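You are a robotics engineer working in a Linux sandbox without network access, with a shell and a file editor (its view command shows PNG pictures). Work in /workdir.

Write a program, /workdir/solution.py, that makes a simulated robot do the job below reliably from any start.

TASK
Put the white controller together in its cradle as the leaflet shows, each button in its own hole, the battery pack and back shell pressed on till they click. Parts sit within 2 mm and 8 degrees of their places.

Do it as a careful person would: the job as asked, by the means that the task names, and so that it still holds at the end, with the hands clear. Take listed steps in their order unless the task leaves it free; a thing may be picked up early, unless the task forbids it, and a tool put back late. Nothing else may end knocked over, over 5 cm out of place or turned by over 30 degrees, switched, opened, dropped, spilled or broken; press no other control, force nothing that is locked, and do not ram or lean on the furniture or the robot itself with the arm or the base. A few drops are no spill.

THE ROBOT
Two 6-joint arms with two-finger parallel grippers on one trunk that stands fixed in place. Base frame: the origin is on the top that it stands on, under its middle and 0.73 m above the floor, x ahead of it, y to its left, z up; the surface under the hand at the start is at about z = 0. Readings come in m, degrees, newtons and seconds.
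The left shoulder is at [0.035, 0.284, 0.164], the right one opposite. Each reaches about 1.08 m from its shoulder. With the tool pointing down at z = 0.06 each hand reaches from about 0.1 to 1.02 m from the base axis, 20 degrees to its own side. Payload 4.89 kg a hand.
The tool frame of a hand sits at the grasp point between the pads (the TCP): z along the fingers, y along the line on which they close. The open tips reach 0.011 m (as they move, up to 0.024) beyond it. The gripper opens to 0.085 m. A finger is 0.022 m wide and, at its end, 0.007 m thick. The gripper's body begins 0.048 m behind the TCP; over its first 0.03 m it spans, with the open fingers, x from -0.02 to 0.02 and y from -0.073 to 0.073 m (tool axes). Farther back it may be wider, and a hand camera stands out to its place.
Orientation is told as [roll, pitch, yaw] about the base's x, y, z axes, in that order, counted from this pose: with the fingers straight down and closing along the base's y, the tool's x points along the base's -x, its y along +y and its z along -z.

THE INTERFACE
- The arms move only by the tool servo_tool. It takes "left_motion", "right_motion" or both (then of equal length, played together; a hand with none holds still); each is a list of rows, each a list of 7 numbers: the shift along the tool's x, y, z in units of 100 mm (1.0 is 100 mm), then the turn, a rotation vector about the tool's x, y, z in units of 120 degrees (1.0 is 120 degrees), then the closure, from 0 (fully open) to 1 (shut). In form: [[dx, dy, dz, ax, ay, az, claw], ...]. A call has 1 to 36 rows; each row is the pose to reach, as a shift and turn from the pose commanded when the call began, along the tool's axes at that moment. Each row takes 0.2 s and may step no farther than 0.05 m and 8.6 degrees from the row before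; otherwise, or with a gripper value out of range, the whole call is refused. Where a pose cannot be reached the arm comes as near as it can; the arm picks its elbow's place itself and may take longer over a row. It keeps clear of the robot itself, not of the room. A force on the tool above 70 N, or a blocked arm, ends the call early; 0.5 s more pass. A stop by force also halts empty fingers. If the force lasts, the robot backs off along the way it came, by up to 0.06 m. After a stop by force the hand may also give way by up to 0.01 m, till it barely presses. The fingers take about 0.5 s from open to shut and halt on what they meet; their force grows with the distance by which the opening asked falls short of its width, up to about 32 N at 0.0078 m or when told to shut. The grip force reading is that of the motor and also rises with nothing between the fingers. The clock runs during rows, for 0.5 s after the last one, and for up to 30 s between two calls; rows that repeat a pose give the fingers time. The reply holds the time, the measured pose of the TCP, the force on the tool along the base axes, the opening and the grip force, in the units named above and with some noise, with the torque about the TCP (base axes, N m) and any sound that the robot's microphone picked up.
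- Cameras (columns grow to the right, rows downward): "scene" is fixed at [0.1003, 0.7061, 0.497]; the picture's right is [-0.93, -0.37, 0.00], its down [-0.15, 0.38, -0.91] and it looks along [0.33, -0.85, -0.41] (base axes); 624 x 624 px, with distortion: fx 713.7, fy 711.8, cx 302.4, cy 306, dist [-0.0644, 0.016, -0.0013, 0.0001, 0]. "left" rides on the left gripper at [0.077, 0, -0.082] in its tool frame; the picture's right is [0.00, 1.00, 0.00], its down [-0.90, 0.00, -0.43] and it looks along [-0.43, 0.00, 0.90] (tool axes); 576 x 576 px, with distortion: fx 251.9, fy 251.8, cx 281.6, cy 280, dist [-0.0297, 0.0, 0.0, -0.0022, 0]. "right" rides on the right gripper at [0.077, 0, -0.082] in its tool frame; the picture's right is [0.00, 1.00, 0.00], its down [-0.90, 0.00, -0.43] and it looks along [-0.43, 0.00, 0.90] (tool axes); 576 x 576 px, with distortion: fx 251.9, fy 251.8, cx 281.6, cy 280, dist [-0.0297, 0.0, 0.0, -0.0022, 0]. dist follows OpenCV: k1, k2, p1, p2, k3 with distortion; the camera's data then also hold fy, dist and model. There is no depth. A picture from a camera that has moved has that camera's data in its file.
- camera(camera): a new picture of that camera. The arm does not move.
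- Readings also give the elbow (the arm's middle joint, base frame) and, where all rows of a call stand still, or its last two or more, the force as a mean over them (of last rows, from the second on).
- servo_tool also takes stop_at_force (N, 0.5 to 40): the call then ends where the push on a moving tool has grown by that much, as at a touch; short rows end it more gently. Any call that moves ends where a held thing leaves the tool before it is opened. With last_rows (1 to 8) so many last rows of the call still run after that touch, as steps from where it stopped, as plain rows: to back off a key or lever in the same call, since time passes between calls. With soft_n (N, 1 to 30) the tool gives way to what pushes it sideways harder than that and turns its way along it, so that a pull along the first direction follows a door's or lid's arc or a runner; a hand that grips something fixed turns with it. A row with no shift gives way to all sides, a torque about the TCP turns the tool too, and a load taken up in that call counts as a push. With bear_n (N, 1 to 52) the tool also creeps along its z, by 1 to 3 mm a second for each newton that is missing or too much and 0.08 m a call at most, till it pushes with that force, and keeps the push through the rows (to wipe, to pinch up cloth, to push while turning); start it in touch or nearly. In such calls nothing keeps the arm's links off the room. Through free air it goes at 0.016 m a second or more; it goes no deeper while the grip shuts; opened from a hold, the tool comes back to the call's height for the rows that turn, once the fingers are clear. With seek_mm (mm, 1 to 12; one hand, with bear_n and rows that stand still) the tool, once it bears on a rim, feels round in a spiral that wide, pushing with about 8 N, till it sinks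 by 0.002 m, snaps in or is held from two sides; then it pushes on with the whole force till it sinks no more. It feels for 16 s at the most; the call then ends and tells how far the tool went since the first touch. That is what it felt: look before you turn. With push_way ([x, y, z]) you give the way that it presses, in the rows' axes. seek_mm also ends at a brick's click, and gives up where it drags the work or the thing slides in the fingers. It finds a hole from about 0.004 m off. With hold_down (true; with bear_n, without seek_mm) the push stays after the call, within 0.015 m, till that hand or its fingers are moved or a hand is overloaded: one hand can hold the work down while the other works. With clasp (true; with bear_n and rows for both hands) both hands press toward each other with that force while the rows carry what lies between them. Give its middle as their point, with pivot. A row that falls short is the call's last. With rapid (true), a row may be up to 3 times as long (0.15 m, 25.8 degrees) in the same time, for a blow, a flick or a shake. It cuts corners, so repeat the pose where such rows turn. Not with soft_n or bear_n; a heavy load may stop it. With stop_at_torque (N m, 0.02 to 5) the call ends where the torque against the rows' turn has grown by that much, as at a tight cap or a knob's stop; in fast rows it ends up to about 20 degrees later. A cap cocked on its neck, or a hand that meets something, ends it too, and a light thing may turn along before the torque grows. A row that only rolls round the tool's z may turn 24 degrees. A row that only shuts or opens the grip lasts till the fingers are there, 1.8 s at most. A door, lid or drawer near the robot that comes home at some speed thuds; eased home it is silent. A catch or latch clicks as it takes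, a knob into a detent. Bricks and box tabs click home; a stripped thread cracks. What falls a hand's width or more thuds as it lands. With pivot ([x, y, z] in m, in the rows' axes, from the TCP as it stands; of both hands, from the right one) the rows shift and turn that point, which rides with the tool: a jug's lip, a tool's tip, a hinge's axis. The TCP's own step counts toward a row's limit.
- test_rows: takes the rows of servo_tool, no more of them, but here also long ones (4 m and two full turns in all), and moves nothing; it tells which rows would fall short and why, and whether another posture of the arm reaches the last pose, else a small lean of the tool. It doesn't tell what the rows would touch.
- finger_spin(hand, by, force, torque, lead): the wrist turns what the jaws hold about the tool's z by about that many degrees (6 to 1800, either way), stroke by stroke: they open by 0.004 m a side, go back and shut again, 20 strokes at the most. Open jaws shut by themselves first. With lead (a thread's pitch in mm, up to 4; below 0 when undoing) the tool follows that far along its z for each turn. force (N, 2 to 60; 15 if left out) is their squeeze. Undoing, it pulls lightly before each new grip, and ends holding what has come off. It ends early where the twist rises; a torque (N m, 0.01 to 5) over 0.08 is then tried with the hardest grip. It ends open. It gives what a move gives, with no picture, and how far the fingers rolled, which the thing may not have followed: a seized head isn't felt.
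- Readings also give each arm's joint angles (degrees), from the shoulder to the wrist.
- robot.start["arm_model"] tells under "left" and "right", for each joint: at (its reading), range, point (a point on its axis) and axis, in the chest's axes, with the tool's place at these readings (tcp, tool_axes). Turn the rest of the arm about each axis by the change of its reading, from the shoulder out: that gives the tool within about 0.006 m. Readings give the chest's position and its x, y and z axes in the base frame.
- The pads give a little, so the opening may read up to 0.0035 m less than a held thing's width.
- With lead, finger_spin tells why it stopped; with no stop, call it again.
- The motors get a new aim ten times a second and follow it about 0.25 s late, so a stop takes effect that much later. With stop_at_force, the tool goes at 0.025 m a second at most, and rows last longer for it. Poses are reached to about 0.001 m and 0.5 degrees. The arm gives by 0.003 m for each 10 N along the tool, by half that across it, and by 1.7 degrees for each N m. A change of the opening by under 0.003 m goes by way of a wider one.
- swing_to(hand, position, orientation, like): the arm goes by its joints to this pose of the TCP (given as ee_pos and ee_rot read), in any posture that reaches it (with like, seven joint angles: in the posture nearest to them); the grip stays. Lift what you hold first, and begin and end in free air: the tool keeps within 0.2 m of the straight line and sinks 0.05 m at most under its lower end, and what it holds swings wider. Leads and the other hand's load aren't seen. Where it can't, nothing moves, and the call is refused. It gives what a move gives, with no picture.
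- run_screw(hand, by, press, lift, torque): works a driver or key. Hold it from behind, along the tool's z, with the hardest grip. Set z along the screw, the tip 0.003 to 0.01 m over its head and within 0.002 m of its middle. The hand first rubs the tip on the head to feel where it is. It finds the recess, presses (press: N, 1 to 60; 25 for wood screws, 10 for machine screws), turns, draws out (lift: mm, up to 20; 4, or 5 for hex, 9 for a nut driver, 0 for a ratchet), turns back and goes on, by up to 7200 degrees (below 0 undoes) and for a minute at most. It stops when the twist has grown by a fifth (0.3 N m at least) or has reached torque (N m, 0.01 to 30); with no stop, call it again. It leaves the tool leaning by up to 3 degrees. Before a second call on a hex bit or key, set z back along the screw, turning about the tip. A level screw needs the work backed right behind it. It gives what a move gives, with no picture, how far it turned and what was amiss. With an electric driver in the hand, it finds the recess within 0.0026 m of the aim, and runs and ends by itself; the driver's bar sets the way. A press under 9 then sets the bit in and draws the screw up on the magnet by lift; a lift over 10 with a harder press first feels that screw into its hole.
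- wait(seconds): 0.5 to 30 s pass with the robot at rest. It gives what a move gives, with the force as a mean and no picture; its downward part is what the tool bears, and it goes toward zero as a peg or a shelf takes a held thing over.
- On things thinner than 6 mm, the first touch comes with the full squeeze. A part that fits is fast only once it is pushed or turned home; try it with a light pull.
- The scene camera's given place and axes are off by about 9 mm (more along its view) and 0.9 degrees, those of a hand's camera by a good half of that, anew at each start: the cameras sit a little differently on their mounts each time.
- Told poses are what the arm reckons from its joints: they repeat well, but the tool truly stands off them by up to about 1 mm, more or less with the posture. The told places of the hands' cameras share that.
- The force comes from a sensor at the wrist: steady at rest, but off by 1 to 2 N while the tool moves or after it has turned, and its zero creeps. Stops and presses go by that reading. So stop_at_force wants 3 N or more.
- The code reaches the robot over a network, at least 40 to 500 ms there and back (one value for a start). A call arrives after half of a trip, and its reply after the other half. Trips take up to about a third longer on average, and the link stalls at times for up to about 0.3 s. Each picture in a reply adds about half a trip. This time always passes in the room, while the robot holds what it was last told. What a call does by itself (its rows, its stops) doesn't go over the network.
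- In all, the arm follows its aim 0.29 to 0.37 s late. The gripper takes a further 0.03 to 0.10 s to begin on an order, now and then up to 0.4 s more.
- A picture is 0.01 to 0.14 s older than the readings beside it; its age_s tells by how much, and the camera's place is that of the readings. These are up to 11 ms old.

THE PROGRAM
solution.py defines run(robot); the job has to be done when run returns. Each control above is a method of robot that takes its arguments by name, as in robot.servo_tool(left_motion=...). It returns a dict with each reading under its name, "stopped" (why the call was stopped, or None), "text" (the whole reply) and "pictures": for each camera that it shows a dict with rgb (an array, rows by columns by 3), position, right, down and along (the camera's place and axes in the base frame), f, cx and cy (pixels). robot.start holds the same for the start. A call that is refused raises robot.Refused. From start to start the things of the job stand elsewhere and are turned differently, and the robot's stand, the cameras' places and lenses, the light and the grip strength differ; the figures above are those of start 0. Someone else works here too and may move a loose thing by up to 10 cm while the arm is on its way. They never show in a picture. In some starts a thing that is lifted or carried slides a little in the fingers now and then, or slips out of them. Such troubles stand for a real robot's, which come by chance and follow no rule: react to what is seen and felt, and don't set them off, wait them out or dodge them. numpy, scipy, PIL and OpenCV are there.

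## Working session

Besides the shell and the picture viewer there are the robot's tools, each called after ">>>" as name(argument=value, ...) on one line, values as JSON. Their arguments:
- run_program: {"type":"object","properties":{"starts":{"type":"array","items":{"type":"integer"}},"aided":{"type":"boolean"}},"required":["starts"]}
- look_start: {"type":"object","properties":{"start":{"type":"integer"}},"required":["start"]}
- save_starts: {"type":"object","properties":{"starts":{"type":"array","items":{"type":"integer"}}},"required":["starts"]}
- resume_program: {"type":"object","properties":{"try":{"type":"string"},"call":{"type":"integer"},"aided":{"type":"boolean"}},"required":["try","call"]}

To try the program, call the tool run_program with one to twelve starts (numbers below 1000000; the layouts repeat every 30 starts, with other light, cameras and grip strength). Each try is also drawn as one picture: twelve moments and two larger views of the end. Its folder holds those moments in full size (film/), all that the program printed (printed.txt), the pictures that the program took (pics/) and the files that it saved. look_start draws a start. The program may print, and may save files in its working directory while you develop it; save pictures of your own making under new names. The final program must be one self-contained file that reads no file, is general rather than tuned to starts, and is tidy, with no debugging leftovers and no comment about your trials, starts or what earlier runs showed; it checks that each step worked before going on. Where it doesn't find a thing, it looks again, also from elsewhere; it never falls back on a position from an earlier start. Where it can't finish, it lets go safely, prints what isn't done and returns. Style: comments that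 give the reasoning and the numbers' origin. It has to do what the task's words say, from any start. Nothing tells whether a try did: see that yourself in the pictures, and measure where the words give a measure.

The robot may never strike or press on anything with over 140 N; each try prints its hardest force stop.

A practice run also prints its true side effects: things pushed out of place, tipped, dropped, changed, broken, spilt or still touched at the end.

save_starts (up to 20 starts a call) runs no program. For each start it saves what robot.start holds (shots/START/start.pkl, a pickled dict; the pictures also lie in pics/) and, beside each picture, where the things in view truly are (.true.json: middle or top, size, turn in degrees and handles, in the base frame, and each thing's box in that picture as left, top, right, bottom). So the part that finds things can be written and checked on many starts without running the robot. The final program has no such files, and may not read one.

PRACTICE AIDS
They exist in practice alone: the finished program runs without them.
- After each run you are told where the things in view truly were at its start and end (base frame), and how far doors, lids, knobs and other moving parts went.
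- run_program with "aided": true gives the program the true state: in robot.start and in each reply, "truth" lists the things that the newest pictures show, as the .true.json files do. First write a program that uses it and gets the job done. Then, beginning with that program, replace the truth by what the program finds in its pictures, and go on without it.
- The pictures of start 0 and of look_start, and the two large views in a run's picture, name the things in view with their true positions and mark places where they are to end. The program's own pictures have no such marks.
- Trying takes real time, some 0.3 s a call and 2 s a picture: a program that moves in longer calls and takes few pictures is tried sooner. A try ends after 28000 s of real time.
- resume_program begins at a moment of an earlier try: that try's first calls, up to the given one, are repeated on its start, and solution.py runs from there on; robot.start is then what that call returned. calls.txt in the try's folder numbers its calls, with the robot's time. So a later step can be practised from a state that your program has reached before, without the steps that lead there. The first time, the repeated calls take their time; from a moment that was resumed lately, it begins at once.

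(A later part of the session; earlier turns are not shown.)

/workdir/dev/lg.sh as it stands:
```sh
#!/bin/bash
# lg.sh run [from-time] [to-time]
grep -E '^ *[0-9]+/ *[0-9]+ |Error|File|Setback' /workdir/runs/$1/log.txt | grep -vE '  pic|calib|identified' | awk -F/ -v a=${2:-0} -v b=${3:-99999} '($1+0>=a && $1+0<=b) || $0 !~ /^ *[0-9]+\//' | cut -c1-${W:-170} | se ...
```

```bash
cd /workdir; for s in 1 7; do echo == $s; dev/lg.sh 014_start$s 0 1500 | sed '/70 N/q' | grep -E 'SETBACK|=== adv|SLID|HEARD|test_rows' | uniq -f2 -c | cut -c5-150; done
```

```text
== 1
  1  66/ 176 === advance teal button
  1  132/ 268 === advance pink button
  1  146/ 294 test_rows: ['left_motion'] left hand would fall short: row 33, 34, 35, 36 (row 33: the arm would meet the robot's body; short by 0.0
  1  146/ 295 test_rows: ['left_motion'] left hand would fall short: row 33, 34, 35, 36 (row 33: the arm would meet the robot's body; short by 0.0
  1  146/ 295 test_rows: ['left_motion'] left hand would fall short: row 32, 33, 34, 35, 36 (row 32: the arm would meet the robot's body; short by
  1  153/ 299 test_rows: ['left_motion'] left hand would fall short: row 33, 34, 35, 36 (row 33: the arm would meet the robot's body; short by 0.0
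  1  153/ 300 test_rows: ['left_motion'] left hand would fall short: row 33, 34, 35, 36 (row 33: the arm would meet the robot's body; short by 0.0
  1  153/ 301 test_rows: ['left_motion'] left hand would fall short: row 32, 33, 34, 35, 36 (row 32: the arm would meet the robot's body; short by
  1  156/ 306 test_rows: ['left_motion'] left hand would fall short: row 33, 34, 35, 36 (row 33: the arm would meet the robot's body; short by 0.0
  1  156/ 307 test_rows: ['left_motion'] left hand would fall short: row 33, 34, 35, 36 (row 33: the arm would meet the robot's body; short by 0.0
  1  156/ 307 test_rows: ['left_motion'] left hand would fall short: row 32, 33, 34, 35, 36 (row 32: the arm would meet the robot's body; short by
  1  159/ 310 test_rows: ['left_motion'] left hand would fall short: row 33, 34, 35, 36 (row 33: the arm would meet the robot's body; short by 0.0
  1  159/ 311 test_rows: ['left_motion'] left hand would fall short: row 33, 34, 35, 36 (row 33: the arm would meet the robot's body; short by 0.0
  1  159/ 312 test_rows: ['left_motion'] left hand would fall short: row 32, 33, 34, 35, 36 (row 32: the arm would meet the robot's body; short by
  1  159/ 312 !!! SETBACK there is no free way to the pink button
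  1  172/ 329 === advance pink button
  1  185/ 352 test_rows: ['left_motion'] left hand would fall short: row 33, 34, 35, 36 (row 33: the arm would meet the robot's body; short by 0.0
  1  185/ 353 test_rows: ['left_motion'] left hand would fall short: row 33, 34, 35, 36 (row 33: the arm would meet the robot's body; short by 0.0
  1  185/ 353 test_rows: ['left_motion'] left hand would fall short: row 32, 33, 34, 35, 36 (row 32: the arm would meet the robot's body; short by
  1  192/ 358 test_rows: ['left_motion'] left hand would fall short: row 33, 34, 35, 36 (row 33: the arm would meet the robot's body; short by 0.0
  1  192/ 359 test_rows: ['left_motion'] left hand would fall short: row 33, 34, 35, 36 (row 33: the arm would meet the robot's body; short by 0.0
  1  192/ 359 test_rows: ['left_motion'] left hand would fall short: row 32, 33, 34, 35, 36 (row 32: the arm would meet the robot's body; short by
  1  196/ 363 test_rows: ['left_motion'] left hand would fall short: row 33, 34, 35, 36 (row 33: the arm would meet the robot's body; short by 0.0
  1  196/ 364 test_rows: ['left_motion'] left hand would fall short: row 33, 34, 35, 36 (row 33: the arm would meet the robot's body; short by 0.0
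  1  196/ 364 test_rows: ['left_motion'] left hand would fall short: row 32, 33, 34, 35, 36 (row 32: the arm would meet the robot's body; short by
  1  199/ 368 test_rows: ['left_motion'] left hand would fall short: row 33, 34, 35, 36 (row 33: the arm would meet the robot's body; short by 0.0
  1  199/ 369 test_rows: ['left_motion'] left hand would fall short: row 33, 34, 35, 36 (row 33: the arm would meet the robot's body; short by 0.0
  1  199/ 370 test_rows: ['left_motion'] left hand would fall short: row 32, 33, 34, 35, 36 (row 32: the arm would meet the robot's body; short by
  1  199/ 370 !!! SETBACK there is no free way to the pink button
  3  211/ 387 === advance orange button
  1  333/ 573 === advance purple button
  3  376/ 639 === advance pink button
  1  517/ 843 BOARD SLID [ 1.1 -0.9 0. 0. 0. -0.28]
  2  521/ 851 === advance thumb stick
  1  597/ 960 === advance cross pad
  9  663/1055 === advance shoulder key
  3 1042/1547 === advance rumble motor
  1 1173/1696 === advance circuit board
  1 1220/1749 === advance battery pack
  1 1256/1791 HEARD heard: snap
  1 1295/1851 === advance back shell
  1 1314/1874 HEARD stopped in row 7 (right hand): the held thing left the tool; the commanded pose is now the measured one
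  1 1314/1874 !!! SETBACK the back shell has left the fingers
  1 1322/1884 === advance back shell
  1 1372/1950 HEARD heard: snap
  1 1418/2044 === advance back shell
  1 1439/2068 !!! SETBACK the back shell is not where it was seen
  1 1455/2085 === advance shoulder key
  1 1464/2097 !!! SETBACK the shoulder key is not where it was seen
  1 1473/2107 === advance shoulder key
  1 1480/2117 !!! SETBACK the shoulder key is not where it was seen
  1 1494/2133 === advance rumble motor
  1 1500/2141 !!! SETBACK the rumble motor is not where it was seen
== 7
  1  67/ 210 === advance teal button
  1  134/ 298 === advance pink button
  1  180/ 373 === advance orange button
  1  226/ 447 === advance purple button
  1  245/ 475 !!! SETBACK the fingers shut to 0 mm, not on the purple button's 12
  1  249/ 480 BOARD SLID [-0.57 1.21 0. 0. 0. 0.59]
  2  258/ 492 === advance purple button
  1  314/ 574 !!! SETBACK the fingers shut to 0 mm, not on the purple button's 12
  2  323/ 587 === advance purple button
  1  395/ 694 !!! SETBACK the fingers shut to 0 mm, not on the purple button's 12
  1  406/ 708 === advance purple button
  1  453/ 776 === advance orange button
  1  468/ 796 === advance purple button
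  2  486/ 822 === advance thumb stick
  1  577/ 952 === advance cross pad
  2  630/1031 === advance shoulder key
  3  713/1147 === advance rumble motor
  1  837/1318 === advance circuit board
  3  883/1379 === advance battery pack
  1 1015/1536 HEARD heard: snap
  1 1059/1599 === advance back shell
  1 1103/1657 HEARD heard: snap
  1 1113/1680 !!! SETBACK the right arm ended 7 mm short: None
  1 1120/1687 BOARD SLID [ 0.58 -1.3 0. 0. 0. 1.21]
  2 1124/1694 === advance back shell
  1 1183/1778 !!! SETBACK the back shell is not where it was seen
  1 1194/1791 === advance shoulder key
  1 1206/1804 !!! SETBACK the shoulder key is not where it was seen
  1 1214/1816 === advance shoulder key
  1 1222/1826 !!! SETBACK the shoulder key is not where it was seen
  1 1231/1837 === advance rumble motor
  1 1238/1846 !!! SETBACK the rumble motor is not where it was seen
  1 1246/1857 === advance rumble motor
  1 1254/1868 !!! SETBACK the rumble motor is not where it was seen
  1 1266/1883 === advance circuit board
  1 1274/1893 !!! SETBACK the circuit board is not where it was seen
  1 1286/1906 === advance teal button
  1 1295/1917 !!! SETBACK the teal button is not where it was seen
  1 1300/1924 BOARD SLID [289.74 140.06 0. 0. 0. 88.88]
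  1 1306/1931 === advance pink button
  1 1306/1931 !!! SETBACK no camera can be brought to look at (-3, 41)
  1 1317/1944 === advance pink button
  1 1317/1944 !!! SETBACK no camera can be brought to look at (-3, 41)
  1 1400/2020 === advance orange button
  1 1400/2020 !!! SETBACK no camera can be brought to look at (20, 42)
  1 1408/2031 === advance orange button
  1 1408/2031 !!! SETBACK no camera can be brought to look at (20, 42)
  1 1420/2045 === advance thumb stick
  1 1420/2045 !!! SETBACK no camera can be brought to look at (-17, -29)
  1 1430/2058 === advance thumb stick
  1 1430/2059 !!! SETBACK no camera can be brought to look at (-17, -29)
  1 1440/2070 === advance cross pad
  1 1440/2071 !!! SETBACK no camera can be brought to look at (2, -55)
  1 1452/2083 === advance cross pad
  1 1452/2083 !!! SETBACK no camera can be brought to look at (2, -55)
  1 1463/2096 === advance battery pack
  1 1463/2096 !!! SETBACK no camera can be brought to look at (-9, -13)
  1 1474/2108 === advance battery pack
  1 1474/2109 !!! SETBACK no camera can be brought to look at (-9, -13)
  1 1486/2124 === advance teal button
```

```bash
cd /workdir && wc -l src/* && cat dev/build.sh && cat src/m0_head.py src/m1_shapes.py
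```

```text
   174 src/m0_head.py
   131 src/m1_shapes.py
   309 src/m2_kin.py
   189 src/m3_move.py
   289 src/m4_view.py
   155 src/m5_kinds.py
   241 src/m6_fit.py
   245 src/m7_bench.py
   128 src/m8_plan.py
   190 src/m9_job.py
    61 src/x_collect.py
    27 src/x_probe.py
    53 src/x_trace.py
  2192 total
#!/bin/bash
# build.sh        -> dev/sol.py (no traces)   build.sh dev -> solution.py with traces   build.sh final -> solution.py clean
cd /workdir/src; cat m[0-9]*.py | grep -vE '^\s*trace(_[a-z]+)?\(' > /workdir/dev/sol.py
cat m[0-9]*.py x_trace.py > /workdir/dev/solt.py
[ "$1" = dev ] && cp /workdir/dev/solt.py /workdir/solution.py
[ "$1" = final ] && cp /workdir/dev/sol.py /workdir/solution.py
exit 0
"""Puts the white controller together in its cradle, in the order of the leaflet.

1. The front shell is found, and both hand cameras are calibrated on it. Its frame
   is the work frame: x towards the shoulder keys, y to the left, z = 0 on the table.
2. The loose parts are spotted by colour. Just before it is fetched, each is
   measured by fitting its shape to close pictures.
3. A grip is chosen that fits both where the part lies and where it has to go. A
   part that lies the wrong way up is first stood on a free place of the work board.
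4. Over its seat the held part is measured against the shell by both cameras, so
   that neither a slide in the fingers nor the arm's own error matters. It is
   lowered under a force stop, let go, pressed if it has to click, and looked at.

Lengths are in mm, angles in degrees, forces in N; a pose is a 4 x 4 matrix.
"""
from dataclasses import dataclass
from functools import cached_property, lru_cache
from heapq import merge
from itertools import islice, product

import cv2
import numpy as np
from numpy.linalg import inv, norm
from scipy.optimize import least_squares
from scipy.spatial import ConvexHull
from scipy.spatial.transform import Rotation


class Setback(Exception):
    """A step did not work; the message tells what was seen or felt."""


# ---------------------------------------------------------------------- geometry

def shift(x=0.0, y=0.0, z=0.0):
    T = np.eye(4)
    T[:3, 3] = x, y, z
    return T


def turn(axis, angle):
    T = np.eye(4)
    T[:3, :3] = Rotation.from_euler(axis, angle, degrees=True).as_matrix()
    return T


def twist(step, about=(0.0, 0.0, 0.0)):
    """The motion for a shift (step[:3]) and a rotation vector about a point."""
    T = np.eye(4)
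    T[:3, :3] = cv2.Rodrigues(np.radians(step[3:]))[0]
    T[:3, 3] = about - T[:3, :3] @ about + step[:3]
    return T


def difference(A, B):
    """Shift and rotation vector that lead from pose B to pose A."""
    rotation = Rotation.from_matrix(A[:3, :3] @ B[:3, :3].T)
    return np.r_[A[:3, 3] - B[:3, 3], rotation.as_rotvec(degrees=True)]


def angle_between(A, B):
    """The angle between the orientations of poses, or of stacks of poses."""
    trace = (A[..., :3, :3] * B[..., :3, :3]).sum((-1, -2))
    return arccos((trace - 1) / 2)


def arccos(c):
    return np.degrees(np.arccos(np.clip(c, -1, 1)))


def unit(v):
    return v / np.maximum(norm(v, axis=-1, keepdims=True), 1e-9)


def placed(T, points):
    """Points (n x 3) carried by a pose, or by each of a stack of poses."""
    return points @ T[..., :3, :3].swapaxes(-1, -2) + T[..., None, :3, 3]


def point_of(T, point):
    return T[..., :3, :3] @ np.asarray(point, float) + T[..., :3, 3]


def flattened(T, height):
    """The shift and turn in the table's plane that move a point at this height as T does."""
    return shift(*point_of(T, (0, 0, height))[:2]) @ turn("z", np.degrees(np.arctan2(T[1, 0], T[0, 0])))


def line(A, B, step, angle=8.0):
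    """Poses from A (left out) to B, at most `step` and `angle` apart."""
    d = difference(B, A)
    n = max(1, int(np.ceil(max(norm(d[:3]) / step, norm(d[3:]) / angle))))
    return np.array([twist(d * k / n, A[:3, 3]) @ A for k in range(1, n + 1)])


def box(xs, ys, zs):
    return np.array(list(product(xs, ys, zs)), float)


def prism(outline, zs):
    return np.array([(x, y, z) for x, y in outline for z in zs], float)


def lathe(*profile, at=(0.0, 0.0), sides=28):
    """A turned piece from its (height, radius) pairs."""
    a = np.arange(sides) * 2 * np.pi / sides
    mean = 1 + (np.pi / sides) ** 2 / 3  # gives the polygon the circle's mean radius
    return np.vstack([np.c_[at[0] + mean * r * np.cos(a), at[1] + mean * r * np.sin(a), 0 * a + z]
                      for z, r in profile])


def both_sides(*pieces):
    return [piece * (1, side, 1) for piece in pieces for side in (1, -1)]


class Solid:
    """A union of convex pieces, each given by its corners."""

    def __init__(self, *pieces):
        self.pieces = pieces
        self.hulls = [ConvexHull(piece) for piece in pieces]
        self.faces = [np.unique(hull.equations.round(5), axis=0) for hull in self.hulls]
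        self.planes = np.vstack(self.faces)
        self.first = np.cumsum([0] + [len(f) for f in self.faces[:-1]])
        self.corners = np.vstack(pieces)
        self.splits = np.cumsum([len(piece) for piece in pieces[:-1]], dtype=int)
        self.middle = (self.corners.min(0) + self.corners.max(0)) / 2
        self.radius = norm(self.corners - self.middle, axis=1).max()

    def distance(self, points):
        """How far points are outside (below 0: inside); never too much."""
        height = points @ self.planes[:, :3].T + self.planes[:, 3]
        return np.maximum.reduceat(height, self.first, axis=-1).min(-1)

    def hides(self, eye, points, grow):
        """Whether the solid, grown by so much, cuts the sight line to each point."""
        a = points @ self.planes[:, :3].T + self.planes[:, 3] - grow
        b = eye @ self.planes[:, :3].T + self.planes[:, 3] - grow
        t = a / np.where(a == b, -1e-9, a - b)
        enter = np.maximum.reduceat(np.where(a > b, t, 0), self.first, axis=1)
        leave = np.minimum.reduceat(np.where(a > b, 1, t), self.first, axis=1)
        return (np.maximum(enter, 0) < np.minimum(leave, 1)).any(1)

    def skin(self, spacing):
        """Points that cover the surface."""
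        points = [self.corners]
        for piece, hull in zip(self.pieces, self.hulls):
            for triangle in piece[hull.simplices]:
                n = int(np.ceil(1.5 * norm(triangle - np.roll(triangle, 1, 0), axis=1).max() / spacing))
                i, j = np.triu_indices(n + 1)
                points.append(np.c_[i, j - i, n - j] @ triangle / n)
        points = np.vstack(points)
        keep = np.unique((points / spacing).round(), axis=0, return_index=True)[1]
        return points[keep]

    @cached_property
    def edges(self):
        """Samples of the outer edges: places, directions and both faces' normals."""
        spacing = np.clip(self.radius / 20, 1.0, 3.0)
        rows = []
        for piece, hull in zip(self.pieces, self.hulls):
            for face, k in product(range(len(hull.simplices)), range(3)):
                other = hull.neighbors[face, k]
                n1, n2 = hull.equations[[face, other], :3]
                if other > face and n1 @ n2 < 0.9999:
                    a, b = piece[np.delete(hull.simplices[face], k)]
                    n = max(1, round(norm(b - a) / spacing))
                    rows += [(a + (b - a) * (i + 0.5) / n, unit(b - a), n1, n2) for i in range(n)]
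        at, along, n1, n2 = np.array(rows).transpose(1, 0, 2)
        # Where two pieces join, one of an edge's faces is buried: that is no edge.
        free = np.ones(len(at), bool)
        for n, m in ((n1, n2), (n2, n1)):
            onto_face = unit(n * (n * m).sum(1, keepdims=True) - m)
            free &= self.distance(at + 0.1 * n + 0.05 * onto_face) > 0
        return at[free], along[free], n1[free], n2[free]


# ------------------------------------------------------------------------ shapes
# Sizes of the kit, measured in calibrated close pictures. A part's own frame has
# its origin underneath it, and its axes are the work frame's when it is seated.

BOARD_TOP = 14.0
FLOOR = 32.5  # inside the front shell
RIM = 46.3
WALL = 2.1
HALF_OUTLINE = [(45.1, 70), (35.1, 78.1), (-57, 78.1), (-68.1, 70.1), (-72.1, 56),
                (-68.1, 42), (-59, 34.9), (-37, 31.9), (-29.1, 25.9)]
OUTLINE = np.array(HALF_OUTLINE + [(x, -y) for x, y in HALF_OUTLINE[::-1]])
KEY_GAP = (33, 63)  # the far wall is open between these distances from the middle
# Step 2 of the leaflet tells which button goes where. The one nearest to the wall comes first, while there is room.
BUTTON_HOLES = {"teal": (11, 59), "pink": (-2, 46), "orange": (24, 46), "purple": (11, 33)}
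STICK_HOLES = [(-12, 20), (-12, -20)]
CROSS_HOLE = (11, -46)


def chamfered(xs, ys, top, chamfer):
    """A box with a lead-in round its underside."""
    inward = np.array([chamfer, -chamfer])
    return np.vstack([box(xs, ys, (chamfer, top)), box(xs + inward, ys + inward, [0])])


def along_x(piece, height):
    return placed(shift(z=height) @ turn("y", 90), piece)


def wall_runs():
    """Start and end of each straight run of the shell's wall, anticlockwise."""
    far, (inner, outer) = OUTLINE[0, 0], KEY_GAP
    runs = list(zip(OUTLINE[:-1], OUTLINE[1:]))
    runs += [((far, a), (far, b)) for a, b in ((-70, -outer), (-inner, inner), (outer, 70))]
    return np.array(runs)


def inward(a, b):
    return unit(np.array([a[1] - b[1], b[0] - a[0]]))


def shell_slab(zs):
    """The controller's outline, filled: the body and the two handles."""
    body = HALF_OUTLINE[:2] + [(-29.1, 78.1)]
    handle = [(-37, 78.1)] + HALF_OUTLINE[2:8]
    neck = [(-29.1, 78.1), (-37, 78.1)] + HALF_OUTLINE[7:]
    return [np.vstack(both_sides(prism(body, zs))), *both_sides(prism(handle, zs), prism(neck, zs))]


SHELL_WALLS = Solid(
    *[prism([a, b, a + WALL * inward(a, b), b + WALL * inward(a, b)], (30, RIM)) for a, b in wall_runs()],
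    box((41.4, 43), (-12, 12), (FLOOR, 51.5)),  # tabs that guide the back shell
    box((-27, -25.4), (-5, 5), (FLOOR, 51.5)),
    *both_sides(box((-18, 4), (74.2, 76), (FLOOR, 51.5)),
                lathe((FLOOR, 3.5), (45, 3.5), at=(26, 16), sides=8),  # the board's posts and pins
                lathe((45, 1.8), (52, 1.8), at=(26, 16), sides=8),
                lathe((FLOOR, 3.2), (45, 3.2), at=(-16, 60), sides=8)))
SHELL_FLOOR = Solid(*shell_slab((30, FLOOR)))
SHELL_RIBS = Solid(
    *[lathe((FLOOR, 7.2), (36, 7.2), at=hole, sides=12) for hole in BUTTON_HOLES.values()],
    *both_sides(box((37.6, 39.6), (36, 60), (FLOOR, 38.4)),  # behind a shoulder key
                box((-55, -39), (44.5, 46.5), (FLOOR, 41)),  # round a motor
                box((-55, -39), (65.5, 67.5), (FLOOR, 41)),
                box((-33, -31), (51, 61), (FLOOR, 40.5)),
                box((-63, -61), (51, 61), (FLOOR, 40.5))))

BOARD = Solid(box((-115, 165), (-320, 320), (0, BOARD_TOP)))
BOARD_TILES = Solid(*[box((x, x + 70), (y, y + 80), (BOARD_TOP - 1, BOARD_TOP))  # small, as the lens bends long edges
                      for x in range(-115, 165, 70) for y in range(-320, 320, 80)])
# What is fixed on the work board, all of it black: the cradle and the parts' holders.
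HOLDERS = Solid(
    box((45.5, 53), (-20, 20), (BOARD_TOP, 37)),
    box((-37, -29.5), (-18, 18), (BOARD_TOP, 37)),
    *both_sides(box((-53, -28), (78.5, 86), (BOARD_TOP, 37)), box((-60, -36), (28, 74), (BOARD_TOP, 30))),
    *[lathe((BOARD_TOP, 9.3), (19, 9.3), at=(-60, y), sides=12) for y in (135, 172.5, 210, 247.5)],
    *[lathe((BOARD_TOP, 12.5), (19, 12.5), at=(0, y), sides=12) for y in (140, 195)],
    *[box((63, 97), (y - 12.5, y + 12.5), (BOARD_TOP, 20)) for y in (142.5, 197.5)],
    box((95, 139), (-58, 58), (BOARD_TOP, 23)))
# An A3 sheet that leans back on a stand; the origin is the middle of its lower edge.
LEAFLET = Solid(np.vstack([box((0, 193), (-210, 210), [0]), box([140], (-210, 210), [265])]))
SHEET = Solid(*[box((0, 3), (y, y + 35), (0, 265)) @ [[1, 0, 0], [0, 1, 0], [0.53, 0, 1]] for y in range(-210, 210, 35)])

BUTTON = Solid(lathe((0, 3.5), (1.4, 4.85), (9.5, 4.85)), lathe((9.5, 6.2), (17.6, 6.2)))
STICK = Solid(lathe((0, 7.4), (1.2, 8.5), (4, 8.5)), lathe((4, 4), (9.6, 4)),
              lathe((9.6, 4.5), (14, 9.1), (18.1, 9.1)), lathe((18.1, 12.5), (19.5, 12.5)),
              lathe((19.5, 5.5), (28.1, 5.5)))
CROSS = Solid(chamfered((-11.7, 11.7), (-4, 4), 8.4, 1.1), chamfered((-4, 4), (-11.7, 11.7), 8.4, 1.1),
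              lathe((8.4, 14.9), (9.7, 14.9)), lathe((9.7, 6), (18, 6)))
KEY = Solid(chamfered((-1.2, 1.2), (-17.5, 17.5), 12.7, 0.8), chamfered((1.2, 7.7), (-14.5, 14.5), 12.7, 1.2))
MOTOR = Solid(along_x(lathe((-9.1, 9), (9.1, 9)), 9), along_x(lathe((-13.5, 7.2), (13.5, 7.2)), 9))
CIRCUIT = Solid(box((-26, 26), (-66, 66), (0, 1.6)), box((12.5, 25.5), (-7, 7), (1.6, 11)),
                *both_sides(box((-23, -21), (17.5, 24), (1.6, 5)), box((11, 13), (17.5, 24), (1.6, 5)),  # clips
                            box((-21, -15), (23.7, 25.7), (1.6, 5)), box((5, 11), (23.7, 25.7), (1.6, 5)),
                            lathe((1.6, 2.1), (1.75, 2.1), at=(20, 16), sides=8)))  # holes, as marks
BATTERY = Solid(box((-15, 15), (-23, 23), (0, 10)), *both_sides(box((-13, 13), (16.5, 19.5), (10, 10.15))))
BACK = Solid(*shell_slab((0, 14.4)), chamfered((-21, 19), (-28, 28), 9.3, 2.5) * (1, 1, -1) + (0, 0, 23.7))


def tip_reach(gap):
    """How far the finger tips reach beyond the TCP: they swing on a 57 mm link."""
    return np.sqrt(57.0 ** 2 - (gap / 2 - 5.9) ** 2) - 32.7


class Gripper:
    """The hand's shape in the tool frame, at one opening."""

    def __init__(self, gap):
        y, tip = gap / 2, tip_reach(gap)
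        pad = np.vstack([box((-11, 11), (y, y + 7), (tip - 37.5, tip - 2)), box((-9, 9), (y, y + 7), [tip])])
        back = box((-8, 8), (y + 7, y + 13), (tip - 40, tip - 6))
        links = np.vstack([box((-16, 16), (y, y + 31), [tip - 38]), box((-20, 20), (y, y + 34), [tip - 55]),
                           box((-20, 20), (8, 73), [-78]), box((-20, 20), [73], [-52])])
        palm = np.vstack([box((-20, 20), (-22, 22), [-48]), lathe((-72, 38), (-142, 38), sides=12)])
        camera = [box((64, 103), (-15, 15), (-128, -75)), box((30, 64), (-15, 15), (-135, -115))]
        self.fingers = Solid(*both_sides(pad, back))
        self.body = Solid(*both_sides(links), palm, *camera)
        self.in_sight = Solid(*both_sides(pad, back, links), palm)

    @cached_property
    def finger_points(self):
        return self.fingers.skin(2.5)

    @cached_property
    def body_points(self):
        return self.body.skin(11.0)


@lru_cache(maxsize=None)
def gripper(gap):
    return Gripper(gap)
```

```bash
cd /workdir && cat src/m2_kin.py
```

```text
# -------------------------------------------------------------------------- arms

OPEN = 85
TOOL_DOWN = np.diag([-1.0, 1.0, -1.0, 1.0])
MIRROR = np.diag([1.0, -1.0, 1.0, 1.0])
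# Link lengths, from the joints' points in robot.start["arm_model"].
SHOULDER_Z, UPPER_ARM, FOREARM, WRIST_SIDE, WRIST_OUT, WRIST_TO_TCP = 164, 425, 392, 134, 100, 242
# The joints' ranges less a margin. The fifth is also kept 25 degrees from where the
# wrist is singular, as the arm would swing round fast there.
JOINT_LOW = np.array([-165, -90, 8, -60, 25, -170])
JOINT_HIGH = np.array([165, 105, 157, 265, 155, 170])
# The hand camera on its mount, as given; each is calibrated from there.
CAMERA_MOUNT = shift(77, 0, -82) @ turn("y", -25.5) @ turn("z", 90)


def chain(a, b, radius, count):
    """Balls (x, y, z, radius) that fill a link from a to b."""
    a, b = np.asarray(a, float)[..., None, :], np.asarray(b, float)[..., None, :]
    centres = a + (b - a) * np.linspace(0, 1, count)[:, None]
    return np.concatenate([centres, np.full_like(centres[..., :1], radius)], -1)


def ball_gap(A, B):
    """The least gap between two sets of balls, for each posture."""
    a, b = A[..., :3], B[..., :3]
    square = (a * a).sum(-1)[..., None] + (b * b).sum(-1)[..., None, :] - 2 * a @ b.swapaxes(-1, -2)
    return (np.sqrt(np.maximum(square, 0)) - A[..., 3:] - B[..., None, :, 3]).min((-1, -2))


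# The trunk between the arms, in the base frame: foot, bracket and mast.
TRUNK = np.vstack([chain((0, 0, 0), (0, 0, 25), 52, 2), chain((-100, 0, 98), (62, 0, 98), 28, 7),
                   chain((0, 0, 60), (-115, 0, 550), 26, 18)])


class Arm:
    """One arm's readings and kinematics. All poses are in the work frame."""

    def __init__(self, side, start):
        self.side = side
        self.mirror = MIRROR if side == "left" else np.eye(4)  # the left arm mirrors the right
        x, y, _ = np.array(start["arm_model"][side]["point"][0]) * 1000
        self.shoulder = np.array([x, -abs(y), SHOULDER_Z])
        self.frame = np.eye(4)  # the work frame in this arm's own reckoning
        self.mount = CAMERA_MOUNT
        self.white = np.full(3, 180.0)  # how its camera shows the shell's plastic
        self.opening = OPEN  # what the fingers were last told
        self.load = None  # the part in the hand
        self.other = None
        self.read(start)

    def read(self, reply):
        self.told = shift(*np.array(reply[self.side + "_ee_pos"]) * 1000)
        self.told[:3, :3] = Rotation.from_euler("xyz", reply[self.side + "_ee_rot"], degrees=True).as_matrix()
        self.told = self.told @ TOOL_DOWN
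        self.gap = reply[self.side + "_finger_gap"] * 1000
        self.force = np.array(reply[self.side + "_contact_force"])

    @property
    def pose(self):
        return inv(self.frame) @ self.told

    @property
    def hand(self):
        return gripper(int(np.clip(round(self.gap), 0, OPEN)))

    def joints(self, poses):
        """Joint angles for tool poses, elbow up; NaN where there are none."""
        T = self.mirror @ self.frame @ poses
        x, z = T[..., :3, 0], T[..., :3, 2]
        wrist = T[..., :3, 3] - WRIST_TO_TCP * z - self.shoulder
        with np.errstate(invalid="ignore"):
            pan = np.arctan2(wrist[..., 1], wrist[..., 0]) - np.arcsin(WRIST_SIDE / norm(wrist[..., :2], axis=-1))
            ahead = np.stack([np.cos(pan), np.sin(pan), 0 * pan], -1)
            aside = np.cross((0, 0, 1), ahead)
            out = unit(np.cross(z, aside))
            end = wrist - WRIST_OUT * out
            far, high = (end * ahead).sum(-1), end[..., 2]
            elbow = np.arccos((far ** 2 + high ** 2 - UPPER_ARM ** 2 - FOREARM ** 2) / (2 * UPPER_ARM * FOREARM))
            lift = np.arctan2(far, high) - np.arctan2(FOREARM * np.sin(elbow), UPPER_ARM + FOREARM * np.cos(elbow))
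            bend = np.arctan2(out[..., 2], (out * ahead).sum(-1)) + lift + elbow
            swivel = np.arccos((z * aside).sum(-1))
            roll = np.arctan2((x * np.cross(out, z)).sum(-1), -(x * out).sum(-1))
        return np.degrees(np.stack([pan, lift, elbow, bend, swivel, roll], -1))

    def balls(self, poses):
        """Balls round the foot, the long links, the wrist and the hand, as wide as the robot keeps clear."""
        pan, lift, elbow = np.moveaxis(np.radians(self.joints(poses))[..., :3, None], -2, 0)
        T = self.mirror @ self.frame @ poses
        up = np.array([0.0, 0.0, 1.0])
        ahead = np.concatenate([np.cos(pan), np.sin(pan), 0 * pan], -1)
        aside = np.cross(up, ahead)
        a = self.shoulder + 0 * ahead
        b = a + UPPER_ARM * (np.sin(lift) * ahead + np.cos(lift) * up)
        c = b + FOREARM * (np.sin(lift + elbow) * ahead + np.cos(lift + elbow) * up)
        wrist = point_of(T, (0, 0, -WRIST_TO_TCP))

        def on_tool(p, q, radius, count):
            return chain(point_of(T, p), point_of(T, q), radius, count)

        groups = ([chain(a * (1, 1, 0), a * (1, 1, 0.2), 78, 2), chain(a * (1, 1, 0.5), a, 64, 3)],
                  [chain(a, a + 145 * aside, 82, 5), chain(a + 138 * aside, b + 138 * aside, 64, 12),
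                   chain(b + 145 * aside, b, 64, 4), chain(b + 7 * aside, c + 7 * aside, 46, 12)],
                  [chain(c - 10 * aside, c + WRIST_SIDE * aside, 46, 5), chain(c + WRIST_SIDE * aside, wrist, 47, 4)],
                  [on_tool((0, 0, -255), (0, 0, -85), 44, 6), on_tool((0, -52, -62), (0, 52, -62), 26, 4),
                   on_tool((0, -45, -12), (0, 45, -12), 26, 4), on_tool((55, 0, -120), (84, 0, -100), 28, 2)])
        back = inv(self.frame) @ self.mirror
        groups = [np.concatenate(group, -2) for group in groups]
        return [np.concatenate([placed(back, g[..., :3]), g[..., 3:]], -1) for g in groups]

    def gap_to_other(self, poses, other_pose):
        return ball_gap(np.concatenate(self.balls(poses)[1:], -2), np.concatenate(self.other.balls(other_pose)))

    def sweep(self, start, goal):
        """Poses along the straight line, with the last joint turning evenly so that it stays in range."""
        roll = self.joints(np.array([start, goal]))[:, 5]
        axis = np.cross(start[:3, 2], goal[:3, 2])
        step = np.r_[goal[:3, 3] - start[:3, 3], unit(axis) * arccos(start[:3, 2] @ goal[:3, 2])]
        shares = np.arange(1, 13) / 12
        poses = np.array([twist(step * s, start[:3, 3]) @ start for s in shares])
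        return self.rolled(poses, roll[0] + shares * (roll[1] - roll[0]))

    def rolled(self, poses, rolls):
        """The poses with the last joint at these angles; None if one is out of reach."""
        spins = (rolls - self.joints(poses)[:, 5]) * self.mirror[1, 1]
        return None if np.isnan(spins).any() else [T @ turn("z", spin) for T, spin in zip(poses, spins)]

    def rests(self):
        """Poses out of the other arm's way: beside the board, or high above it."""
        return [inv(self.frame) @ self.mirror @ shift(*self.shoulder[:2]) @ turn("z", pan)
                @ shift(far, WRIST_SIDE, high) @ self.mirror @ TOOL_DOWN
                for pan, far, high in ((0, 290, 200), (0, 330, 540), (35, 290, 640))]

    def foreign(self, point):
        """A cost for reaching over to the other arm's side."""
        return float(np.clip(point_of(self.mirror @ self.frame, point)[1] / 60, 0, 4))

    def effort(self, poses, start=None):
        """Roughly the seconds that it takes to get to each pose."""
        start = self.pose if start is None else start
        roll = abs(self.joints(poses)[..., 5] - self.joints(start)[..., 5])
        return np.maximum(norm(poses[..., :3, 3] - start[..., :3, 3], axis=-1) / 200,
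                          np.maximum(roll, angle_between(poses, start)) / 40)


def paced(poses, step, angle=8.0):
    """Rows at an even pace along a way through poses; the first pose is left out."""
    poses = np.array(poses)
    cost = np.maximum(norm(np.diff(poses[:, :3, 3], axis=0), axis=1) / step,
                      angle_between(poses[1:], poses[:-1]) / angle) + 1e-6
    total = np.r_[0, np.cumsum(cost)]
    rows = []
    for s in np.linspace(0, total[-1], int(np.ceil(total[-1])) + 1)[1:]:
        k = min(np.searchsorted(total, s), len(cost)) - 1
        share = (s - total[k]) / cost[k]
        rows.append(twist(difference(poses[k + 1], poses[k]) * share, poses[k, :3, 3]) @ poses[k])
    return np.array(rows)


# -------------------------------------------------------------------- free space

class Relief:
    """The height of what stands on the table, on a 0.5 mm grid."""

    CELL = 0.5
    LOW, HIGH = np.array([-330, -560]), np.array([450, 560])

    def __init__(self, bodies=(), under=None):
        shape = ((self.HIGH - self.LOW) / self.CELL).astype(int)
        self.height = np.zeros(shape, np.float32) if under is None else under.height.copy()
        self.grown = {}
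        for solid, T in bodies:
            for piece, faces in zip(solid.pieces, solid.faces):
                self._raise(placed(T, piece), faces @ inv(T))

    def _cells(self, points):
        cells = np.rint((points[..., :2] - self.LOW) / self.CELL).astype(np.int32)
        return np.clip(cells, 0, np.array(self.height.shape) - 1)

    def _raise(self, corners, faces):
        cells = self._cells(corners)
        low, high = cells.min(0), cells.max(0) + 1
        cover = np.zeros(high - low, np.uint8)
        cv2.fillConvexPoly(cover, cv2.convexHull((cells - low)[:, ::-1].astype(np.int32)), 1)
        x, y = (np.arange(low[k], high[k]) * self.CELL + self.LOW[k] for k in (0, 1))
        top = np.full(cover.shape, corners[:, 2].max())
        for a, b, c, d in faces[faces[:, 2] > 0.2]:
            top = np.minimum(top, -(a * x[:, None] + b * y + d) / c)
        patch = self.height[low[0]:high[0], low[1]:high[1]]
        np.maximum(patch, top * cover, out=patch)

    def under(self, points, margin=0.0):
        """The greatest height within the margin of each point; for a margin below 0, the least."""
        if margin not in self.grown:
            size = 2 * round(abs(margin) / self.CELL) + 1
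            around = cv2.getStructuringElement(cv2.MORPH_ELLIPSE if margin < 10 else cv2.MORPH_RECT, (size, size))
            self.grown[margin] = (cv2.erode if margin < 0 else cv2.dilate)(self.height, around)
        cells = self._cells(points)
        return self.grown[margin][cells[..., 0], cells[..., 1]]

    def room(self, poses, points, margin):
        """For each pose, how far the points could sink before one meets something."""
        rooms = [np.zeros(0)]
        for k in range(0, len(poses), 200):
            at = placed(poses[k:k + 200], points)
            rooms.append((at[..., 2] - self.under(at, margin)).min(-1))
        return np.concatenate(rooms)


class Space:
    """Where the arms may go. The robot keeps clear of itself but not of the room."""

    CLEAR = 54.0  # no loose part reaches this high, wherever it may have been put
    ROOMY = 12.0
    WALLS = (400.0, 620.0)  # how far the bench's corner leaves room ahead and to the right

    def __init__(self):
        self.leaflet = None
        self.fixed = Relief()
        self.parts = []
        self.skyline, self.skyline_of = None, None

    def furnish(self, leaflet):
        self.leaflet = leaflet
        bodies = [(solid, np.eye(4)) for solid in (BOARD, HOLDERS, SHELL_FLOOR, SHELL_RIBS, SHELL_WALLS)]
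        self.fixed, self.skyline_of = Relief(bodies + [(LEAFLET, leaflet)]), None

    def bodies(self, but=()):
        return [(part.kind.solid, part.pose) for part in self.parts if part not in but and part.pose is not None]

    def relief(self, *but):
        return Relief(self.bodies(but), self.fixed)

    def screens(self, *but):
        """All that may hide something, as (solid, pose, grown by)."""
        fixed = [(solid, np.eye(4), -0.3) for solid in (BOARD, HOLDERS, SHELL_FLOOR, SHELL_RIBS, SHELL_WALLS)]
        return fixed + [(LEAFLET, self.leaflet, -1.0)] + [(solid, T, 0.0) for solid, T in self.bodies(but)]

    def slack(self, arm, poses):
        """For each pose, the links' least gap to the room and the robot; below 0 if out of reach."""
        q = arm.joints(poses)
        slack = np.nan_to_num(self.ROOMY + 3 * np.minimum(q - JOINT_LOW, JOINT_HIGH - q).min(-1), nan=-99.0)
        good = slack > 0
        if good.any():
            foot, links, wrist, hand = arm.balls(poses[good])
            moving = np.concatenate([links, wrist, hand], 1)
            trunk = np.c_[placed(inv(arm.frame), TRUNK[:, :3]), TRUNK[:, 3]]
            upper = np.concatenate([links[:, 8:], wrist, hand[:, :4]], 1)  # the relief sees to the rest
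            gaps = [slack[good], ball_gap(hand, np.concatenate([foot, links], 1)), ball_gap(moving, trunk),
                    ball_gap(wrist, np.concatenate([foot, links[:, :17]], 1)),
                    (upper[..., 2] - upper[..., 3]).min(1) - self.CLEAR]
            if self.leaflet is not None:
                gaps += [(LEAFLET.distance(placed(inv(self.leaflet), upper[..., :3])) - upper[..., 3]).min(1),
                         self.WALLS[0] - (moving[..., 0] + moving[..., 3]).max(1),
                         self.WALLS[1] + (moving[..., 1] - moving[..., 3]).min(1)]
            slack[good] = np.min(gaps, 0)
        return slack

    def usable(self, arm, poses, others=None):
        """Whether each pose is well in reach, with the other arm in one of the given poses or at rest."""
        good = self.slack(arm, poses) > self.ROOMY
        if good.any():
            gaps = [arm.gap_to_other(poses[good], rest) for rest in others or arm.other.rests()]
            good[good] = np.max(gaps, 0) > self.ROOMY + 3
        return good

    def aloft(self, poses, points, margin=6.0):
        """How far the points stay above all that is known and all that may lie about."""
        tall = [(solid, T) for solid, T in self.bodies() if placed(T, solid.corners)[:, 2].max() > self.CLEAR - 3]
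        if self.skyline_of != (key := [T.tobytes() for _, T in tall]):
            self.skyline, self.skyline_of = Relief(tall, self.fixed), key
        lowest = (poses[:, 2, :3] @ points.T).min(1) + poses[:, 2, 3]
        return np.minimum(self.skyline.room(poses, points, margin) - 4, lowest - self.CLEAR)

    def ways(self, arm, goal, points, other_pose):
        """Yields ways through free air, the lowest and most direct first."""
        ends = np.array([arm.pose, goal])
        # An end that is a little tight itself must not rule out every way.
        height = min(0.0, self.aloft(ends, points).min()) - 0.5
        slack = min(5.0, self.slack(arm, ends).min() - 1)
        gaps = arm.gap_to_other(ends, other_pose)
        apart = min(self.ROOMY, gaps[0] - 1)
        for stops in self._detours(arm, *ends) if gaps[1] >= apart else ():
            stops = [ends[0], *stops, goal]
            legs = [arm.sweep(a, b) for a, b in zip(stops, stops[1:])]
            if all(legs):
                way = [ends[0]] + [T for leg in legs for T in leg]
                probe = paced(way, 12.0, 6.0)
                if (self.slack(arm, probe).min() >= slack and self.aloft(probe, points).min() >= height
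                        and arm.gap_to_other(probe, other_pose).min() >= apart):
                    yield way

    @staticmethod
    def _detours(arm, start, goal):
        yield []
        for lift in (12, 30, 70, 140):
            top = min(start[2, 3], goal[2, 3]) + lift
            yield [shift(z=top - T[2, 3]) @ T for T in (start, goal) if T[2, 3] < top]
        # Otherwise the hand is turned, upright, at a place with more room.
        random = np.random.default_rng(0)
        rolls = arm.joints(np.array([start, goal]))[:, 5]
        for _ in range(25):
            share = random.uniform(0.2, 1.0)
            roomy = point_of(inv(arm.frame) @ arm.mirror, random.uniform((230, -220, 120), (360, 0, 300)))
            stops = np.array([shift(*(T[:3, 3] + share * (roomy - T[:3, 3]))) @ TOOL_DOWN for T in (start, goal)])
            stops = arm.rolled(stops, rolls)
            if stops:
                yield stops
```

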